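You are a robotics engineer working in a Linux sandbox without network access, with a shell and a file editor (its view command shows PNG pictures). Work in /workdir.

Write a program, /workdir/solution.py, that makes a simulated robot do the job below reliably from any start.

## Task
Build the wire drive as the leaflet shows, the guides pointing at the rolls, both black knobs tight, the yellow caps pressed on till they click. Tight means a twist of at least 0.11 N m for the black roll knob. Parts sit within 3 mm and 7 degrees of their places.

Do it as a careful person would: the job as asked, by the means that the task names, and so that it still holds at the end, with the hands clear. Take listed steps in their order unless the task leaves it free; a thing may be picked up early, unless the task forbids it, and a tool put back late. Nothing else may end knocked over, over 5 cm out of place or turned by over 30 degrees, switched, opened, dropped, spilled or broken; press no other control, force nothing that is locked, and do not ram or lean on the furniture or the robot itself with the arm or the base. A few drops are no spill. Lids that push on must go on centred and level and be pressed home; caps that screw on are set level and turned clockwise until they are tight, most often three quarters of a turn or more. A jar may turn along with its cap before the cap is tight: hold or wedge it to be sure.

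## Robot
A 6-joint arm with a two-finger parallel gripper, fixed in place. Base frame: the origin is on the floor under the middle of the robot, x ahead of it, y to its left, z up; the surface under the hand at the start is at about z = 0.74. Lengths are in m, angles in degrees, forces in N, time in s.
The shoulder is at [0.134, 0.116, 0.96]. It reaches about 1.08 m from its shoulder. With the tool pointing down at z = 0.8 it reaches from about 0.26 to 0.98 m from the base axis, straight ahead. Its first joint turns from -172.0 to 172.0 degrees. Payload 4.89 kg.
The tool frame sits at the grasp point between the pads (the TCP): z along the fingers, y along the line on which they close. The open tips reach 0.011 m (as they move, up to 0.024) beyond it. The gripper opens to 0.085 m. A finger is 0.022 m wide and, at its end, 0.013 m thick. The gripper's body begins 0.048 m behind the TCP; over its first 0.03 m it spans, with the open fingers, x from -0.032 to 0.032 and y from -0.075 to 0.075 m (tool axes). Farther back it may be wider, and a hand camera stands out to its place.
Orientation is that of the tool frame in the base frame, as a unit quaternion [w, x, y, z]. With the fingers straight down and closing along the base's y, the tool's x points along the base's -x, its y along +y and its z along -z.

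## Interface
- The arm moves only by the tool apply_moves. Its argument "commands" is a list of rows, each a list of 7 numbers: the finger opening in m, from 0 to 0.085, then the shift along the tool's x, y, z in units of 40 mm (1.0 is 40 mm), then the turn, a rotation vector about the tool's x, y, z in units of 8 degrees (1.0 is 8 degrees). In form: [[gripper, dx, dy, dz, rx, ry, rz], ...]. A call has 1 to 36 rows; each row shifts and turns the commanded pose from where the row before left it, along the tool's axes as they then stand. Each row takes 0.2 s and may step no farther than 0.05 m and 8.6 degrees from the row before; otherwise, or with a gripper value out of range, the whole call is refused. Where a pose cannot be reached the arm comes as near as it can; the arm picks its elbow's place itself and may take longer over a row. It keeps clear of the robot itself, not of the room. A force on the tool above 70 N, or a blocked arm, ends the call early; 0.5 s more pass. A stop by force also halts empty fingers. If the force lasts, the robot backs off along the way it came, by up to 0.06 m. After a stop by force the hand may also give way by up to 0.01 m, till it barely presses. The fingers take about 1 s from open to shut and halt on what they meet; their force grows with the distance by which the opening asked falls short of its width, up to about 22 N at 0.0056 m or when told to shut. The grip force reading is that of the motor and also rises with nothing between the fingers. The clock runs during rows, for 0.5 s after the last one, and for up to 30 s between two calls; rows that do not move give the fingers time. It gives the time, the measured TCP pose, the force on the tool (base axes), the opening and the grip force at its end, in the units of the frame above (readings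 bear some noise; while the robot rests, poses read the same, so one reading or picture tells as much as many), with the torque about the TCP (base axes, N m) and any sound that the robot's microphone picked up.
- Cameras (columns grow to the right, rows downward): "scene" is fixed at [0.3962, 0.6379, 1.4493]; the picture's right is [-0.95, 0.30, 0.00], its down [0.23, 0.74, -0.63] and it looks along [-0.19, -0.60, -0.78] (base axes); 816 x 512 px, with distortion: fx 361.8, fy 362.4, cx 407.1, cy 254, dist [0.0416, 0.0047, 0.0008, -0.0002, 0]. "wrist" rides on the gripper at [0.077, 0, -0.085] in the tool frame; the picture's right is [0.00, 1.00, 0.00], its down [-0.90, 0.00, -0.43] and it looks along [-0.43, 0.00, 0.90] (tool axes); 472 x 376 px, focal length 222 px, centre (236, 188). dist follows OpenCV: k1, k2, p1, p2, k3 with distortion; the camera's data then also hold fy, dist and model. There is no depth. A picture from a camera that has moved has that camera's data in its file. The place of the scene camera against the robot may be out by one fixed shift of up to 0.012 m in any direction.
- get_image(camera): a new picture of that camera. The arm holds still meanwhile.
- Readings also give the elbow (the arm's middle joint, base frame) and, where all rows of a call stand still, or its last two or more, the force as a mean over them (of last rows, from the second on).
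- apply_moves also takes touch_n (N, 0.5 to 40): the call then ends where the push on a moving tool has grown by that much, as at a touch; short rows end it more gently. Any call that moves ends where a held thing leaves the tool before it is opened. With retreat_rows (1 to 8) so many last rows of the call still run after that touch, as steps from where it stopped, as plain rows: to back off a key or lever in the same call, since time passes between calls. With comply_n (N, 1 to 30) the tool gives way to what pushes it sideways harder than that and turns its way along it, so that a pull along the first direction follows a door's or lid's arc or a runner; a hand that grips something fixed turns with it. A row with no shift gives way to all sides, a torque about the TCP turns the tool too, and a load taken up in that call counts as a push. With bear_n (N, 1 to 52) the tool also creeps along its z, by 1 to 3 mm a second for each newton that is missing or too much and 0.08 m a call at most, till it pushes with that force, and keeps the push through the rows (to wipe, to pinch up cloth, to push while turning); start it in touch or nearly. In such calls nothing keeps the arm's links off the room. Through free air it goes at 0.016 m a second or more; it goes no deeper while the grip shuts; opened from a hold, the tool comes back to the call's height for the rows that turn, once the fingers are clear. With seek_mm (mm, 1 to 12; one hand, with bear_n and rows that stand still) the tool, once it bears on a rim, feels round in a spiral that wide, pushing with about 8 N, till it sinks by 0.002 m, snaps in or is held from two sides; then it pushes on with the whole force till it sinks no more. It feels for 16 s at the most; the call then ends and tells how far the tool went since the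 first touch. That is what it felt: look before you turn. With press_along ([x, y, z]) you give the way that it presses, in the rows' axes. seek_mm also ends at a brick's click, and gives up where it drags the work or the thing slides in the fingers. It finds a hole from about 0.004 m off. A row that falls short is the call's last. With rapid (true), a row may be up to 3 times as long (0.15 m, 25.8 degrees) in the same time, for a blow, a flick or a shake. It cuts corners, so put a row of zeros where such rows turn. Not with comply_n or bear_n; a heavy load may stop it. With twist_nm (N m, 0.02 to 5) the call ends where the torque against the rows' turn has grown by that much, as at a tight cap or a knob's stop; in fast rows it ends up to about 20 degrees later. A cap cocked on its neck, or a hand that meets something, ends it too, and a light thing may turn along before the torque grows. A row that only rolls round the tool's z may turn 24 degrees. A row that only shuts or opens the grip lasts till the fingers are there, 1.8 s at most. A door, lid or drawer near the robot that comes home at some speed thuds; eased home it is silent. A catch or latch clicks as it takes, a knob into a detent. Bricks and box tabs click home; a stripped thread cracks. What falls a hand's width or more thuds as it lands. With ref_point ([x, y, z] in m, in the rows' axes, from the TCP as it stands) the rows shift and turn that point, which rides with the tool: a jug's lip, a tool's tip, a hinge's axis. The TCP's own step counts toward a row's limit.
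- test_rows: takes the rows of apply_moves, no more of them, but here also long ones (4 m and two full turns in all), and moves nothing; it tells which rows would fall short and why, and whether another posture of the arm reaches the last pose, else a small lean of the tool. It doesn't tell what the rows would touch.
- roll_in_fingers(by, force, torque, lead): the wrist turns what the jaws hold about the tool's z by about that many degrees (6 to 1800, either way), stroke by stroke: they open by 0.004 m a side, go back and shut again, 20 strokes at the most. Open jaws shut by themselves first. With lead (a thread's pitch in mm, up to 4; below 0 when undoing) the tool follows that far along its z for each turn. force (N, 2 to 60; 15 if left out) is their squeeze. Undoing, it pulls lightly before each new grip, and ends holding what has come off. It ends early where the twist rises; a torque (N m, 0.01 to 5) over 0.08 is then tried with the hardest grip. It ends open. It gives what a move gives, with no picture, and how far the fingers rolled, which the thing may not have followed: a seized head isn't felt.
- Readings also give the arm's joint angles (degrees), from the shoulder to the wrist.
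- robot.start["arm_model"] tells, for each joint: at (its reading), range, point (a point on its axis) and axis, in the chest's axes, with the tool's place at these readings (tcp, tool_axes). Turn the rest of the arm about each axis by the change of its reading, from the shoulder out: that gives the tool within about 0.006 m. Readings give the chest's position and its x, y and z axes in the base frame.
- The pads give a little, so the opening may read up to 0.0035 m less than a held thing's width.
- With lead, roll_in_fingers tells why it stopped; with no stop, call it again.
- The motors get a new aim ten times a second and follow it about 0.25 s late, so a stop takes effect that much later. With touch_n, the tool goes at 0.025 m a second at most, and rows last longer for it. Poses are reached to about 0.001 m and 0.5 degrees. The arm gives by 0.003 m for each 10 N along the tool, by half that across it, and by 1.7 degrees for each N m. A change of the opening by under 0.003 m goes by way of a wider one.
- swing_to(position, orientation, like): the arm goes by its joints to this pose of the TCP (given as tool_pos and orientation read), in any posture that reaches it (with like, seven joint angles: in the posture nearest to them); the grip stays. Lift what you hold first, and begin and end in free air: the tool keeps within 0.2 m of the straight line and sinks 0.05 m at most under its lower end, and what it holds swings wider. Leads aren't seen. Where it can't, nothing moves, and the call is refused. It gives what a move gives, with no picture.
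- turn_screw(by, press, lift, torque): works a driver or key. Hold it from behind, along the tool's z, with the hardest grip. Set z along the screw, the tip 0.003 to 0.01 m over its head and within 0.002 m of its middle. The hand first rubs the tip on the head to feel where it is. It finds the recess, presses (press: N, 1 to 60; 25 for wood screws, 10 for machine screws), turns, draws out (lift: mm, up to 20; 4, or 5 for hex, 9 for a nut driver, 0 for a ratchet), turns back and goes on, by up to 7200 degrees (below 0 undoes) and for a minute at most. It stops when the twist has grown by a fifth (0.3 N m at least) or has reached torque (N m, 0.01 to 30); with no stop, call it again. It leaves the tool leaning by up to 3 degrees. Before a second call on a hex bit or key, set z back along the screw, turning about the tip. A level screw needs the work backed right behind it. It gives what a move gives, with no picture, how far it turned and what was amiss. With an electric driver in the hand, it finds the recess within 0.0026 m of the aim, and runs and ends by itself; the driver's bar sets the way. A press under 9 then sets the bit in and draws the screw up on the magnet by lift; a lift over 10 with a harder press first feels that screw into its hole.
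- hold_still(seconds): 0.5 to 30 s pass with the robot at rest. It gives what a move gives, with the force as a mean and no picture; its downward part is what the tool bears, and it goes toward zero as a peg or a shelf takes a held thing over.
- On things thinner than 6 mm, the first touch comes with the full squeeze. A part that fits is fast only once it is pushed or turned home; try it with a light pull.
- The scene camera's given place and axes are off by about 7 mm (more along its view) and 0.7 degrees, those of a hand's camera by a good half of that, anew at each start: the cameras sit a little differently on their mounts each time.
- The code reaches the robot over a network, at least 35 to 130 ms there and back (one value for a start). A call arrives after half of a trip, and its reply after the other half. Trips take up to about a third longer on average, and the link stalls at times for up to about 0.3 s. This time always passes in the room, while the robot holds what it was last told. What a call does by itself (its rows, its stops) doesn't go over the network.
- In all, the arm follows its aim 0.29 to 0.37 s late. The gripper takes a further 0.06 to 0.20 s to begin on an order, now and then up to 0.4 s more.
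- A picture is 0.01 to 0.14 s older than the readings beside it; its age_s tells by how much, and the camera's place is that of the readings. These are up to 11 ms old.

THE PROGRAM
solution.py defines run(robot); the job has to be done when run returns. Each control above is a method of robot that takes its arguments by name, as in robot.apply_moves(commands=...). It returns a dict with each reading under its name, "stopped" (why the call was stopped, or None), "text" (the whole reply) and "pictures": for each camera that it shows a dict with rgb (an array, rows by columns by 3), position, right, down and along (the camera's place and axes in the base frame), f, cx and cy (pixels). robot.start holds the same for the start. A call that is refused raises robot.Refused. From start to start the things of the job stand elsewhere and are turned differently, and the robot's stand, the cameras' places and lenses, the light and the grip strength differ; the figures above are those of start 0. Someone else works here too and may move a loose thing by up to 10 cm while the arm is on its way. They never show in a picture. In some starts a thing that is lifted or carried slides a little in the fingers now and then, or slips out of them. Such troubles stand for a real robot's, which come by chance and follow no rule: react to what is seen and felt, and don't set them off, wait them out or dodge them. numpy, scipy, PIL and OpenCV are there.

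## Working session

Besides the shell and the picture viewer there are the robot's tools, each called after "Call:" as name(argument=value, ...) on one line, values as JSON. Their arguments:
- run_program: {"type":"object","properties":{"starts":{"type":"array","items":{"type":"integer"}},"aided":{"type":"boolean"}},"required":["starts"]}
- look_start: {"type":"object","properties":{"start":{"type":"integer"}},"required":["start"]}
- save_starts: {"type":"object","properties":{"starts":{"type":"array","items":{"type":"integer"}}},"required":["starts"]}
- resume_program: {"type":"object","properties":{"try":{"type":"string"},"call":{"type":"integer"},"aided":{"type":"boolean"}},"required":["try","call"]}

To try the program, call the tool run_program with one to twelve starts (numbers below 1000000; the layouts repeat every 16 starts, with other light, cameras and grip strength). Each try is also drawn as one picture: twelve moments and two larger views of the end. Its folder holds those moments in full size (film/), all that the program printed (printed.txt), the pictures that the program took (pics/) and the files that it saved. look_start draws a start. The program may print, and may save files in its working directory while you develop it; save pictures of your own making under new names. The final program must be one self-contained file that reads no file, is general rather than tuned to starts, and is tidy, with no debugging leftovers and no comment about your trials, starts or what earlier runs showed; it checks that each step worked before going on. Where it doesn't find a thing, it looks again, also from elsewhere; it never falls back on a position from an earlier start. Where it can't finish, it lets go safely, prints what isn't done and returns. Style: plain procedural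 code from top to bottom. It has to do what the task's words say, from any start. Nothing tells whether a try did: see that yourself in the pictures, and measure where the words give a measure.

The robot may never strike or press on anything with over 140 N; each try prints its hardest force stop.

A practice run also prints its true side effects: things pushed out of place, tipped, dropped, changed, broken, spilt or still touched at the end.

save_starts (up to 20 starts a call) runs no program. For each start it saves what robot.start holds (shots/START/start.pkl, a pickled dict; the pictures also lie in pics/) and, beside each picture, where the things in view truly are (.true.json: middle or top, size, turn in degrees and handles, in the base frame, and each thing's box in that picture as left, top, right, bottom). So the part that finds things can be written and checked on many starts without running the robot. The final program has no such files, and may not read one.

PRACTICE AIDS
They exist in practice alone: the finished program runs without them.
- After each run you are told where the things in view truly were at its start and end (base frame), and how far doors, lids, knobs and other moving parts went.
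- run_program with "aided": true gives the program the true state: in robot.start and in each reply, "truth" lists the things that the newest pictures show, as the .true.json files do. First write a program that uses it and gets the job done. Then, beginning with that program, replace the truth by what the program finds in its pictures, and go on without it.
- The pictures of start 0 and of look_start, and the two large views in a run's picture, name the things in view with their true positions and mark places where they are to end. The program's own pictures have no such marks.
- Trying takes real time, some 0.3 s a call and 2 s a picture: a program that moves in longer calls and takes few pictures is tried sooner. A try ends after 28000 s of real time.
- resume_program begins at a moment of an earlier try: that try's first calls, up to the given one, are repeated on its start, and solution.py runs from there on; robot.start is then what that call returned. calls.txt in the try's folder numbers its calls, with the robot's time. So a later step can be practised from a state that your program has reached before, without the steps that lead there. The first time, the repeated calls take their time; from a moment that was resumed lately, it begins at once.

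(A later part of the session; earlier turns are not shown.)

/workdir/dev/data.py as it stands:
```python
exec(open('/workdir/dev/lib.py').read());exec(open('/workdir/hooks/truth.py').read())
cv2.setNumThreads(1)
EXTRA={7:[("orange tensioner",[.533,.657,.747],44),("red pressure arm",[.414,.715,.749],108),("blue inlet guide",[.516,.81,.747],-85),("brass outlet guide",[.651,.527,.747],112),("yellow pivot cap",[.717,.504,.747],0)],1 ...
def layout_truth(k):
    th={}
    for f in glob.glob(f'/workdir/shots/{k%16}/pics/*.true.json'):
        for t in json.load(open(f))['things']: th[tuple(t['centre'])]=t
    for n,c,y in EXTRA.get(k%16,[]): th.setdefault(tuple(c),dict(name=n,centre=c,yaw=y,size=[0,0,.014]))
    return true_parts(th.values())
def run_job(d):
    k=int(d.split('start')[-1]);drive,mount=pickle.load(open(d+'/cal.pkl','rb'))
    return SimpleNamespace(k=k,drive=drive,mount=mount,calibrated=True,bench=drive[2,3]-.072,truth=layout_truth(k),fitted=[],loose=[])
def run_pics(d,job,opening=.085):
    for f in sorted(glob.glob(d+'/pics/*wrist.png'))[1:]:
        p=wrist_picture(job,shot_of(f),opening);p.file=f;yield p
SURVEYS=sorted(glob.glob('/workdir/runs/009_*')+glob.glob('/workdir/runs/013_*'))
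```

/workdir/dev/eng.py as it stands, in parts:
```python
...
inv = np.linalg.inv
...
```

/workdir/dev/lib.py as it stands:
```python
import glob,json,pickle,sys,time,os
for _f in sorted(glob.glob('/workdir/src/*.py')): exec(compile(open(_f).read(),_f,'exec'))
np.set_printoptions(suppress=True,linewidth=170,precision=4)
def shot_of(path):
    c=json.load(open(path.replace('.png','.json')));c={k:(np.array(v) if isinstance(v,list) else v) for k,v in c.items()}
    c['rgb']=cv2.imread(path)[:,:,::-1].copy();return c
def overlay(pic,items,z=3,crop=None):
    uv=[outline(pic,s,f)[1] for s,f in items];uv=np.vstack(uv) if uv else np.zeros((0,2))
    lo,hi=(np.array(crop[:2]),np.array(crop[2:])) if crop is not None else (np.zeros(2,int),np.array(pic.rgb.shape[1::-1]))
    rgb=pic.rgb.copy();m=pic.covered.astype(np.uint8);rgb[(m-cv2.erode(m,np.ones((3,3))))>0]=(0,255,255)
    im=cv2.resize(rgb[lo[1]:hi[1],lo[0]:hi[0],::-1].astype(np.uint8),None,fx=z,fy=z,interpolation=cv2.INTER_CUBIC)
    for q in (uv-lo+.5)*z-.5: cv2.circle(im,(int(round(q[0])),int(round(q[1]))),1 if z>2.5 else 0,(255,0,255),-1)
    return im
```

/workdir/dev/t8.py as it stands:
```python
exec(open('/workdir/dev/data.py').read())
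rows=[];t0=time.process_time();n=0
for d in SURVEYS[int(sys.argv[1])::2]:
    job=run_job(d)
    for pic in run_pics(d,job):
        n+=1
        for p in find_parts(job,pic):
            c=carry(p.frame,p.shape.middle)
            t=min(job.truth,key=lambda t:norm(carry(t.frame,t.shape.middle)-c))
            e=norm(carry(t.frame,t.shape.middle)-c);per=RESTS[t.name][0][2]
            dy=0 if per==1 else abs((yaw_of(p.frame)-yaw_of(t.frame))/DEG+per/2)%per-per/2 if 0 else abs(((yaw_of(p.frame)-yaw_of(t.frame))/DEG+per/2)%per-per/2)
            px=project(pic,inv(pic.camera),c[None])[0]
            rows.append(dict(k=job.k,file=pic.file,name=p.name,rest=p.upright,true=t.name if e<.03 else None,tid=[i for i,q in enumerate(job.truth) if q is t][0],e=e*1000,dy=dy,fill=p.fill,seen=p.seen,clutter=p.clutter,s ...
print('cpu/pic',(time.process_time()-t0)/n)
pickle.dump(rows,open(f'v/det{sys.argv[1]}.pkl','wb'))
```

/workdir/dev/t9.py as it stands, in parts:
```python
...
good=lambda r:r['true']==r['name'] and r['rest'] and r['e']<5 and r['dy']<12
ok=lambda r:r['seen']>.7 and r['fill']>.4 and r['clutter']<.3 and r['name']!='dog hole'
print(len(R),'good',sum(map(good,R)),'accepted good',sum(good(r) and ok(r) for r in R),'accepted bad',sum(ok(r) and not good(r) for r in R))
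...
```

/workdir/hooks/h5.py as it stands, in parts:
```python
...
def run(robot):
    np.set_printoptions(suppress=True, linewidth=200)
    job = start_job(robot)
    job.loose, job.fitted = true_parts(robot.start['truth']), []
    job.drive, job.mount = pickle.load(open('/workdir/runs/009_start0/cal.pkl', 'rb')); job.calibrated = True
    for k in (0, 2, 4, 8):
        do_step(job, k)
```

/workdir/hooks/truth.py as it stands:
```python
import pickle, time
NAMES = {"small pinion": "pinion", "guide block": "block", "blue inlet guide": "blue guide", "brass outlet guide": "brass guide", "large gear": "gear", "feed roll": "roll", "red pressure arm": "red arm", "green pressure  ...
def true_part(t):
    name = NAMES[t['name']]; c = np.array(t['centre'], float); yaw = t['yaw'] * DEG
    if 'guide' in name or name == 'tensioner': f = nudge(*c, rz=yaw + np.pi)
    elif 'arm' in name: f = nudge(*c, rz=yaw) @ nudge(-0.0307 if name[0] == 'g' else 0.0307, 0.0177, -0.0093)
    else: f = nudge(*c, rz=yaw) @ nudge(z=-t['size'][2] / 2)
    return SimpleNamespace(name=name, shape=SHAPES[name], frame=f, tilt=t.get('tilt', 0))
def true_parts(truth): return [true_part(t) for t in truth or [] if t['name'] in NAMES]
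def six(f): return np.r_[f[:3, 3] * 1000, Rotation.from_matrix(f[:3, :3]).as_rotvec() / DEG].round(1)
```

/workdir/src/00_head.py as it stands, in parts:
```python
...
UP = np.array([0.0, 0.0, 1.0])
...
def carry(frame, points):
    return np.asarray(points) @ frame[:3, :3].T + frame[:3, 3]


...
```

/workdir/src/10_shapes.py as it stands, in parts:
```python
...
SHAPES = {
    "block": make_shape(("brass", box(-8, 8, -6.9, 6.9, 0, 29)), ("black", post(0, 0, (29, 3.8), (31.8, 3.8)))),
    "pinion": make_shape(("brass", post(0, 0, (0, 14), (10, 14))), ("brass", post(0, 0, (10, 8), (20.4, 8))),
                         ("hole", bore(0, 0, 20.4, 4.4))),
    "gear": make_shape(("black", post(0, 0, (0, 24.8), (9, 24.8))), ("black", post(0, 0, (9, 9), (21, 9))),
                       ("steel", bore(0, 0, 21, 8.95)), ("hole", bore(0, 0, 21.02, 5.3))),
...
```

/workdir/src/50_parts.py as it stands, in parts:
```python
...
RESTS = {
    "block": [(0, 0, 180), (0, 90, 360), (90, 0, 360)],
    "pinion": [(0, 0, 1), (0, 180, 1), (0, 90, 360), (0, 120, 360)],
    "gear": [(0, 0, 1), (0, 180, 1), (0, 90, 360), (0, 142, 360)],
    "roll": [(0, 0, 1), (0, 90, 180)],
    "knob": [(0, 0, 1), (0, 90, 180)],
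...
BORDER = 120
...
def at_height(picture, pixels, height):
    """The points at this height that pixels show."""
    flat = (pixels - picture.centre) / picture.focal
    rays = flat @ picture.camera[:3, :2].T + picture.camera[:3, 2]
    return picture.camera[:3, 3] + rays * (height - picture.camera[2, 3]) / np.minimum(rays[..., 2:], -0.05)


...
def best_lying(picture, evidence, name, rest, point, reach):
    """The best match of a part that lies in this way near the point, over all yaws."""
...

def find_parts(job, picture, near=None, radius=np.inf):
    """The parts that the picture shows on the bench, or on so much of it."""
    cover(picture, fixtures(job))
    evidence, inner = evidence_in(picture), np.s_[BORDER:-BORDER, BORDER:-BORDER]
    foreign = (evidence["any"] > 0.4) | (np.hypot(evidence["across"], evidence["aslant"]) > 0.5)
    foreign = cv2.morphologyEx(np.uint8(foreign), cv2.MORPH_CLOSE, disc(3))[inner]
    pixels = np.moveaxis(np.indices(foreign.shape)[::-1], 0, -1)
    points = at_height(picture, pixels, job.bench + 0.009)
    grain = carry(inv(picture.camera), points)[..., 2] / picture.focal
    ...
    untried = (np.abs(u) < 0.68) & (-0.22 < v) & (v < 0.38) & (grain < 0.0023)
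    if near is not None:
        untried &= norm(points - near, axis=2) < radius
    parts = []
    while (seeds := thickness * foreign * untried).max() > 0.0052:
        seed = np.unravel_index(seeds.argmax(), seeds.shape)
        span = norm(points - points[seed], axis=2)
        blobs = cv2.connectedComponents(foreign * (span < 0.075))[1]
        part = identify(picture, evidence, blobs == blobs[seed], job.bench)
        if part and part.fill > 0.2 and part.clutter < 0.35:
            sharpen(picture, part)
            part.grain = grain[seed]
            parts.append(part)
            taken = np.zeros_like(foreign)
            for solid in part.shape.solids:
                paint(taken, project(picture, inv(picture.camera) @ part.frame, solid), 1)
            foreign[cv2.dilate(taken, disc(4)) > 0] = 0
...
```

```bash
cd /workdir && pkill -f t8.py; cat > dev/prof.py <<'E'
exec(open('/workdir/dev/data.py').read())
import cProfile,pstats
d=SURVEYS[3];job=run_job(d);pics=list(run_pics(d,job))[7:14]
_id=identify
def identify(picture,evidence,blob,bench):
    t=time.process_time();r=_id(picture,evidence,blob,bench)
    print('   ',blob.sum(),r and (r.name,r.upright,round(r.fill,2),round(r.clutter,2),round(r.seen,2)),round(time.process_time()-t,2));return r
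def go():
    for p in pics:
        print(p.file);find_parts(job,p)
cProfile.run('go()','/tmp/p');pstats.Stats('/tmp/p').sort_stats('tottime').print_stats(12)
E
OMP_NUM_THREADS=1 python3 dev/prof.py | cut -c1-150
```

```text
/workdir/runs/013_start17/pics/022_wrist.png
    1993 ('gear', True, np.float64(0.52), np.float64(0.0), np.float64(1.0)) 0.32
    553 ('roll', True, np.float64(0.66), np.float64(0.0), np.float64(1.0)) 0.08
    1216 ('red arm', True, np.float64(0.63), np.float64(0.04), np.float64(1.0)) 0.49
    733 ('pinion', True, np.float64(0.63), np.float64(0.0), np.float64(1.0)) 0.44
    508 ('knob', True, np.float64(0.72), np.float64(0.0), np.float64(1.0)) 0.02
    544 ('block', True, np.float64(0.66), np.float64(0.0), np.float64(1.0)) 0.41
    919 ('blue guide', True, np.float64(0.81), np.float64(0.0), np.float64(1.0)) 0.08
    248 ('cap', True, np.float64(0.72), np.float64(0.0), np.float64(1.0)) 0.11
    150 ('dog hole', True, np.float64(0.04), np.float64(0.0), np.float64(1.0)) 0.04
    115 ('dog hole', True, np.float64(0.03), np.float64(0.0), np.float64(1.0)) 0.04
    365 ('roll', False, np.float64(-0.14), np.float64(0.0), np.float64(1.0)) 0.04
    60 None 0.0
    59 None 0.0
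    524 ('roll', False, np.float64(-0.07), np.float64(0.02), np.float64(0.32)) 0.05
    601 ('roll', False, np.float64(-0.12), np.float64(0.04), np.float64(1.0)) 0.05
    287 ('roll', False, np.float64(-0.17), np.float64(0.0), np.float64(1.0)) 0.04
    464 ('roll', True, np.float64(0.0), np.float64(0.0), np.float64(0.0)) 0.01
    311 ('roll', False, np.float64(-0.15), np.float64(0.0), np.float64(1.0)) 0.04
    689 ('dog hole', True, np.float64(0.02), np.float64(0.0), np.float64(1.0)) 0.37
    337 ('roll', False, np.float64(-0.14), np.float64(0.0), np.float64(1.0)) 0.04
    795 ('dog hole', True, np.float64(0.12), np.float64(0.0), np.float64(1.0)) 0.4
    690 ('roll', False, np.float64(-0.07), np.float64(0.02), np.float64(1.0)) 0.44
    395 ('roll', True, np.float64(-0.08), np.float64(0.01), np.float64(0.59)) 0.01
/workdir/runs/013_start17/pics/024_wrist.png
    398 ('roll', False, np.float64(0.75), np.float64(0.88), np.float64(1.0)) 0.04
    1201 ('gear', True, np.float64(0.38), np.float64(0.0), np.float64(1.0)) 0.25
    506 ('roll', False, np.float64(0.59), np.float64(0.6), np.float64(0.99)) 0.29
    500 ('roll', False, np.float64(0.6), np.float64(0.0), np.float64(0.52)) 0.03
    1019 ('red arm', True, np.float64(0.63), np.float64(0.01), np.float64(1.0)) 0.43
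    666 ('pinion', True, np.float64(0.65), np.float64(0.0), np.float64(1.0)) 0.43
    357 ('roll', False, np.float64(0.75), np.float64(0.88), np.float64(1.0)) 0.04
    100 ('block', True, np.float64(-0.03), np.float64(0.0), np.float64(0.36)) 0.03
    226 ('block', True, np.float64(0.51), np.float64(0.0), np.float64(1.0)) 0.35
    421 ('blue guide', True, np.float64(0.82), np.float64(0.0), np.float64(1.0)) 0.07
    318 ('brass guide', True, np.float64(0.49), np.float64(0.0), np.float64(0.59)) 0.1
    509 ('gear', False, np.float64(0.4), np.float64(0.62), np.float64(0.97)) 0.27
    200 ('cap', True, np.float64(0.71), np.float64(0.0), np.float64(1.0)) 0.1
    397 ('tensioner', True, np.float64(0.57), np.float64(0.0), np.float64(1.0)) 0.1
    72 None 0.0
    222 ('roll', False, np.float64(-0.09), np.float64(0.01), np.float64(0.29)) 0.04
    218 ('roll', False, np.float64(-0.13), np.float64(0.0), np.float64(0.51)) 0.04
    287 ('roll', True, np.float64(-0.13), np.float64(0.0), np.float64(0.41)) 0.0
/workdir/runs/013_start17/pics/027_wrist.png
    670 ('red arm', False, np.float64(0.53), np.float64(0.0), np.float64(0.45)) 0.35
    1165 ('gear', True, np.float64(0.55), np.float64(0.0), np.float64(1.0)) 0.21
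    1036 ('green arm', True, np.float64(0.73), np.float64(0.0), np.float64(0.91)) 0.16
    851 ('roll', True, np.float64(0.61), np.float64(0.0), np.float64(1.0)) 0.27
    526 ('gear', True, np.float64(0.68), np.float64(0.0), np.float64(0.38)) 0.01
    157 ('knob', True, np.float64(0.49), np.float64(0.02), np.float64(0.52)) 0.01
    462 ('knob', True, np.float64(0.73), np.float64(0.0), np.float64(1.0)) 0.01
    321 ('block', True, np.float64(0.63), np.float64(0.0), np.float64(1.0)) 0.33
    464 ('brass guide', True, np.float64(0.51), np.float64(0.0), np.float64(1.0)) 0.37
    424 ('block', True, np.float64(0.15), np.float64(0.0), np.float64(0.59)) 0.17
    345 ('tensioner', True, np.float64(0.55), np.float64(0.0), np.float64(1.0)) 0.09
    214 ('cap', True, np.float64(0.7), np.float64(0.0), np.float64(1.0)) 0.13
    183 ('blue guide', True, np.float64(0.76), np.float64(0.0), np.float64(0.43)) 0.11
    210 ('roll', False, np.float64(-0.03), np.float64(0.04), np.float64(0.32)) 0.06
    211 ('roll', True, np.float64(-0.12), np.float64(0.0), np.float64(0.57)) 0.01
    59 None 0.0
    31 None 0.0
/workdir/runs/013_start17/pics/029_wrist.png
    1433 ('gear', True, np.float64(0.69), np.float64(0.0), np.float64(1.0)) 0.41
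    780 ('roll', False, np.float64(0.8), np.float64(0.61), np.float64(0.97)) 0.49
    948 ('roll', False, np.float64(0.79), np.float64(0.63), np.float64(0.94)) 0.51
    667 ('roll', True, np.float64(0.7), np.float64(0.0), np.float64(1.0)) 0.36
    990 ('green arm', True, np.float64(0.74), np.float64(0.0), np.float64(1.0)) 0.25
    486 ('roll', False, np.float64(0.7), np.float64(0.68), np.float64(0.99)) 0.06
    430 ('knob', True, np.float64(0.68), np.float64(0.0), np.float64(1.0)) 0.36
    421 ('tensioner', True, np.float64(0.57), np.float64(0.0), np.float64(1.0)) 0.17
    464 ('brass guide', True, np.float64(0.54), np.float64(0.0), np.float64(1.0)) 0.71
    526 ('roll', False, np.float64(0.7), np.float64(0.66), np.float64(1.0)) 0.06
    537 ('tensioner', True, np.float64(0.57), np.float64(0.0), np.float64(1.0)) 0.18
    158 ('cap', True, np.float64(0.74), np.float64(0.0), np.float64(1.0)) 0.16
    813 ('roll', False, np.float64(0.78), np.float64(0.62), np.float64(0.96)) 0.08
    204 ('dog hole', True, np.float64(0.12), np.float64(0.0), np.float64(1.0)) 0.12
    216 ('dog hole', True, np.float64(0.1), np.float64(0.0), np.float64(1.0)) 0.13
    325 ('dog hole', True, np.float64(-0.43), np.float64(0.0), np.float64(0.24)) 0.13
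    880 ('roll', False, np.float64(-0.06), np.float64(0.06), np.float64(1.0)) 1.49
    715 ('roll', False, np.float64(-0.06), np.float64(0.05), np.float64(1.0)) 1.36
    501 ('dog hole', True, np.float64(0.04), np.float64(0.0), np.float64(0.0)) 0.22
    1021 ('roll', False, np.float64(-0.06), np.float64(0.06), np.float64(1.0)) 0.82
    1100 ('dog hole', True, np.float64(0.21), np.float64(0.0), np.float64(1.0)) 1.07
    1056 ('dog hole', True, np.float64(0.17), np.float64(0.0), np.float64(1.0)) 0.79
    771 ('roll', False, np.float64(-0.07), np.float64(0.0), np.float64(1.0)) 0.35
/workdir/runs/013_start17/pics/032_wrist.png
    1777 ('green arm', True, np.float64(0.62), np.float64(0.07), np.float64(1.0)) 0.67
    1461 ('roll', True, np.float64(0.66), np.float64(0.0), np.float64(0.89)) 0.09
    322 ('cap', True, np.float64(0.76), np.float64(0.0), np.float64(1.0)) 0.1
    1031 ('brass guide', True, np.float64(0.68), np.float64(0.0), np.float64(1.0)) 0.56
    882 ('tensioner', True, np.float64(0.57), np.float64(0.0), np.float64(1.0)) 0.14
    253 ('roll', False, np.float64(-0.06), np.float64(0.01), np.float64(0.82)) 0.04
    409 ('roll', False, np.float64(-0.06), np.float64(0.01), np.float64(0.82)) 0.05
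    545 ('roll', True, np.float64(-0.07), np.float64(0.02), np.float64(1.0)) 0.1
    733 ('roll', True, np.float64(-0.05), np.float64(0.02), np.float64(1.0)) 0.6
    582 ('roll', False, np.float64(0.05), np.float64(0.06), np.float64(0.56)) 0.3
    900 ('roll', False, np.float64(-0.03), np.float64(0.05), np.float64(0.83)) 0.71
    820 ('roll', False, np.float64(0.06), np.float64(0.05), np.float64(0.55)) 0.64
/workdir/runs/013_start17/pics/034_wrist.png
    1805 ('red arm', True, np.float64(0.88), np.float64(0.0), np.float64(0.72)) 0.22
    1111 ('blue guide', True, np.float64(0.81), np.float64(0.01), np.float64(1.0)) 0.08
    407 ('block', True, np.float64(0.24), np.float64(0.0), np.float64(0.47)) 0.05
    393 ('block', True, np.float64(0.57), np.float64(0.0), np.float64(1.0)) 0.39
    122 ('roll', True, np.float64(0.45), np.float64(0.62), np.float64(0.94)) 0.03
    606 ('tensioner', True, np.float64(0.55), np.float64(0.0), np.float64(1.0)) 0.12
    801 ('brass guide', True, np.float64(0.64), np.float64(0.0), np.float64(1.0)) 0.82
/workdir/runs/013_start17/pics/037_wrist.png
    1619 ('roll', True, np.float64(0.64), np.float64(0.0), np.float64(1.0)) 0.09
    2294 ('red arm', True, np.float64(0.72), np.float64(0.05), np.float64(1.0)) 0.26
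    945 ('block', True, np.float64(0.66), np.float64(0.0), np.float64(1.0)) 0.85
    397 ('roll', False, np.float64(-0.23), np.float64(0.0), np.float64(0.5)) 0.08
    625 ('roll', False, np.float64(-0.12), np.float64(0.0), np.float64(1.0)) 0.09
    511 ('roll', False, np.float64(-0.12), np.float64(0.0), np.float64(1.0)) 0.09
    224 ('roll', False, np.float64(-0.23), np.float64(0.0), np.float64(0.44)) 0.06
    757 ('roll', True, np.float64(-0.06), np.float64(0.0), np.float64(1.0)) 0.11
Mon Dec 21 09:04:26 2026    /tmp/p

         1978295 function calls in 30.748 seconds

   Ordered by: internal time
   List reduced from 209 to 12 due to restriction <12>

   ncalls  tottime  percall  cumtime  percall filename:lineno(function)
     6196   13.908    0.002   13.908    0.002 {matchTemplate}
     6196    2.318    0.000   24.367    0.004 /workdir/src/50_parts.py:108(match)
   106294    1.847    0.000    1.847    0.000 {method 'reduce' of 'numpy.ufunc' objects}
    51616    0.803    0.000    0.856    0.000 /workdir/src/00_head.py:34(carry)
     6196    0.628    0.000    3.489    0.001 /workdir/src/50_parts.py:96(stencil)
      224    0.586    0.003    0.592    0.003 /workdir/src/50_parts.py:63(<genexpr>)
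    14318    0.571    0.000    1.044    0.000 /workdir/src/30_see.py:11(project)
        7    0.559    0.080   30.734    4.391 /workdir/src/50_parts.py:191(find_parts)
     6203    0.556    0.000    1.101    0.000 /workdir/src/50_parts.py:52(edge_field)
    12451    0.520    0.000    0.520    0.000 {dilate}
```

```bash
cd /workdir && python3 - <<'E'
s=open('src/50_parts.py').read()
a=s.index('def identify(');b=s.index('def find_parts(')
s=s[:a]+'''def identify(job, picture, evidence, blob):
    """The part that best explains a blob of pixels. Parts stand upright, unless one of their kind was lost."""
    rows, columns = np.nonzero(blob)
    centre = np.array([columns.min() + columns.max(), rows.min() + rows.max()]) / 2
    middle = at_height(picture, centre, job.bench + 0.009)
    scale = picture.focal / carry(inv(picture.camera), middle)[2]
    within = {key: value[rows + BORDER, columns + BORDER] for key, value in evidence.items()}
    found = []
    for name, rests in RESTS.items():
        size, likeness = np.ptp(SHAPES[name].corners, axis=0) * scale, within[SHAPES[name].materials[0]]
        share = ((likeness > 0.4) & (likeness > within["any"] - 0.25)).sum() / size[:2].prod()
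        if (0.06 < share or name == "roll") and 0.25 < len(rows) / size[:2].prod() < 9:
            reach = int(np.clip((max(np.ptp(rows), np.ptp(columns)) - 0.9 * size.max()) / 2, 0.005 * scale, 40)) + 2
            found += [best_lying(picture, evidence, name, rest, middle - 0.009 * UP, reach)
                      for rest in (rests if name in job.lost else rests[:1])]
    return max(found, key=lambda part: part.score * (1 if part.upright else 0.92), default=None)


'''+s[b:]
s=s.replace("identify(picture, evidence, blobs == blobs[seed], job.bench)","identify(job, picture, evidence, blobs == blobs[seed])")
open('src/50_parts.py','w').write(s)
s=open('dev/data.py').read()
s=s.replace("fitted=[],loose=[])","fitted=[],loose=[],lost=set())")
open('dev/data.py','w').write(s)
s=open('dev/t8.py').read()
s=s.replace("for pic in run_pics(d,job):","for pic in list(run_pics(d,job))[-10:]:")
open('dev/t8.py','w').write(s)
E
(OMP_NUM_THREADS=1 python3 dev/t8.py 0 > v/t8_0.log 2>&1 &) ; OMP_NUM_THREADS=1 python3 dev/t8.py 1; sleep 25; cat v/t8_0.log; python3 dev/t9.py
```

```text
cpu/pic 2.449020541114286
1704 good 1028 accepted good 924 accepted bad 114
block        41 fill [0.26 0.48 0.62] clutter [0. 0. 0.] support [0.51 0.57 0.67] e [1.32 2.26] dy [2.54 6.55]
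blue guide   68 fill [0.78 0.8  0.88] clutter [0.02 0.08 0.12] support [0.44 0.52 0.64] e [1.23 2.69] dy [0.36 1.15]
brass guide  69 fill [0.28 0.48 0.66] clutter [0.   0.   0.02] support [0.44 0.48 0.62] e [1.62 2.61] dy [0.56 2.69]
cap          122 fill [0.38 0.7  0.79] clutter [0.   0.   0.02] support [0.5  0.58 0.67] e [1.46 3.21] dy [0. 0.]
gear         121 fill [0.43 0.55 0.7 ] clutter [0.   0.   0.02] support [0.44 0.52 0.65] e [1.43 3.23] dy [0. 0.]
green arm    61 fill [0.59 0.71 0.82] clutter [0.   0.04 0.07] support [0.48 0.56 0.65] e [1.32 2.25] dy [0.37 0.88]
knob         97 fill [0.6  0.68 0.78] clutter [0.   0.   0.06] support [0.54 0.59 0.67] e [1.31 3.  ] dy [0. 0.]
pinion       44 fill [0.33 0.57 0.8 ] clutter [0.   0.02 0.09] support [0.42 0.48 0.56] e [1.33 2.2 ] dy [0. 0.]
red arm      52 fill [0.63 0.68 0.78] clutter [0.   0.04 0.07] support [0.48 0.59 0.66] e [1.06 2.76] dy [0.26 0.9 ]
roll         88 fill [0.18 0.28 0.56] clutter [0.   0.   0.01] support [0.44 0.58 0.75] e [1.31 2.96] dy [0. 0.]
tensioner    105 fill [0.26 0.49 0.59] clutter [0.   0.01 0.04] support [0.32 0.4  0.5 ] e [1.68 3.39] dy [1.42 5.61]
parts seen 231 once only 21
```

View /workdir/v/a.png

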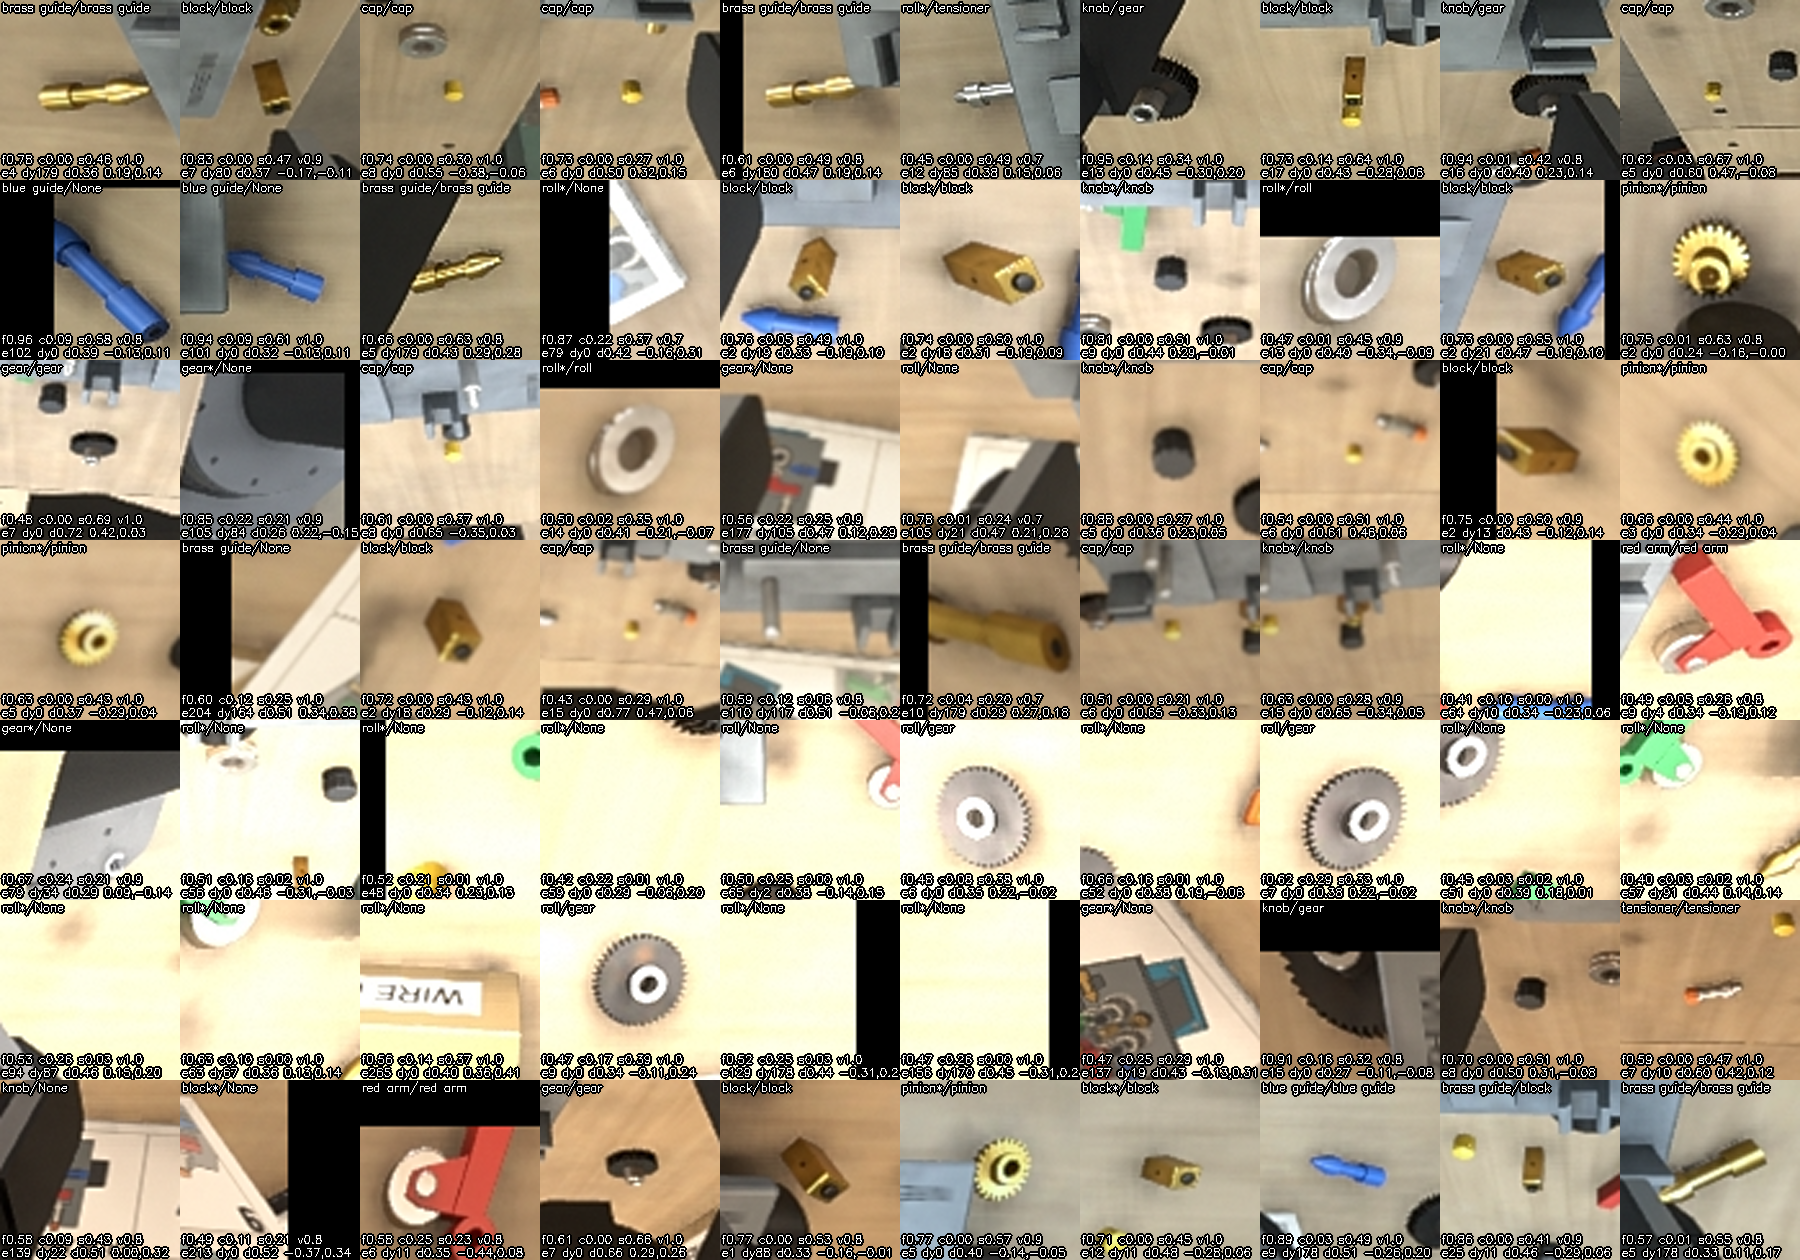

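```bash
cd /workdir && cat v/t8_0.log; sed -i "s/ok=lambda r:r\['seen'\]>.7 and r\['fill'\]>.4 and r\['clutter'\]<.3 and/ok=lambda r:r['seen']>.7 and r['fill']>.25 and r['support']>.28 and r['clutter']<.2 and/" dev/t9.py; python3 dev/t9.py
```

```text
cpu/pic 2.4884962577125
1234 good 860 accepted good 813 accepted bad 38
block        45 fill [0.36 0.5  0.6 ] clutter [0.   0.   0.06] support [0.48 0.55 0.67] e [1.32 2.76] dy [2.2  6.36]
blue guide   58 fill [0.77 0.78 0.81] clutter [0.   0.02 0.05] support [0.44 0.51 0.63] e [1.16 2.2 ] dy [0.44 1.22]
brass guide  61 fill [0.34 0.48 0.63] clutter [0.   0.   0.01] support [0.43 0.47 0.61] e [1.62 2.7 ] dy [0.53 4.38]
cap          103 fill [0.37 0.59 0.73] clutter [0. 0. 0.] support [0.5  0.58 0.66] e [1.39 3.07] dy [0. 0.]
gear         108 fill [0.42 0.56 0.69] clutter [0.   0.   0.08] support [0.41 0.53 0.64] e [1.31 2.31] dy [0. 0.]
green arm    50 fill [0.48 0.58 0.73] clutter [0.   0.03 0.1 ] support [0.48 0.55 0.65] e [1.3  2.33] dy [0.39 0.84]
knob         81 fill [0.59 0.71 0.77] clutter [0.   0.   0.02] support [0.54 0.59 0.67] e [1.31 2.92] dy [0. 0.]
pinion       42 fill [0.33 0.54 0.67] clutter [0.   0.01 0.12] support [0.43 0.47 0.56] e [1.36 2.22] dy [0. 0.]
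red arm      44 fill [0.58 0.63 0.72] clutter [0.   0.02 0.06] support [0.48 0.59 0.66] e [1.18 2.58] dy [0.19 0.79]
roll         63 fill [0.26 0.4  0.59] clutter [0. 0. 0.] support [0.51 0.65 0.77] e [1.29 2.59] dy [0. 0.]
tensioner    87 fill [0.3  0.47 0.54] clutter [0.   0.   0.01] support [0.32 0.39 0.49] e [1.71 3.13] dy [1.1  4.56]
parts seen 234 once only 16
```

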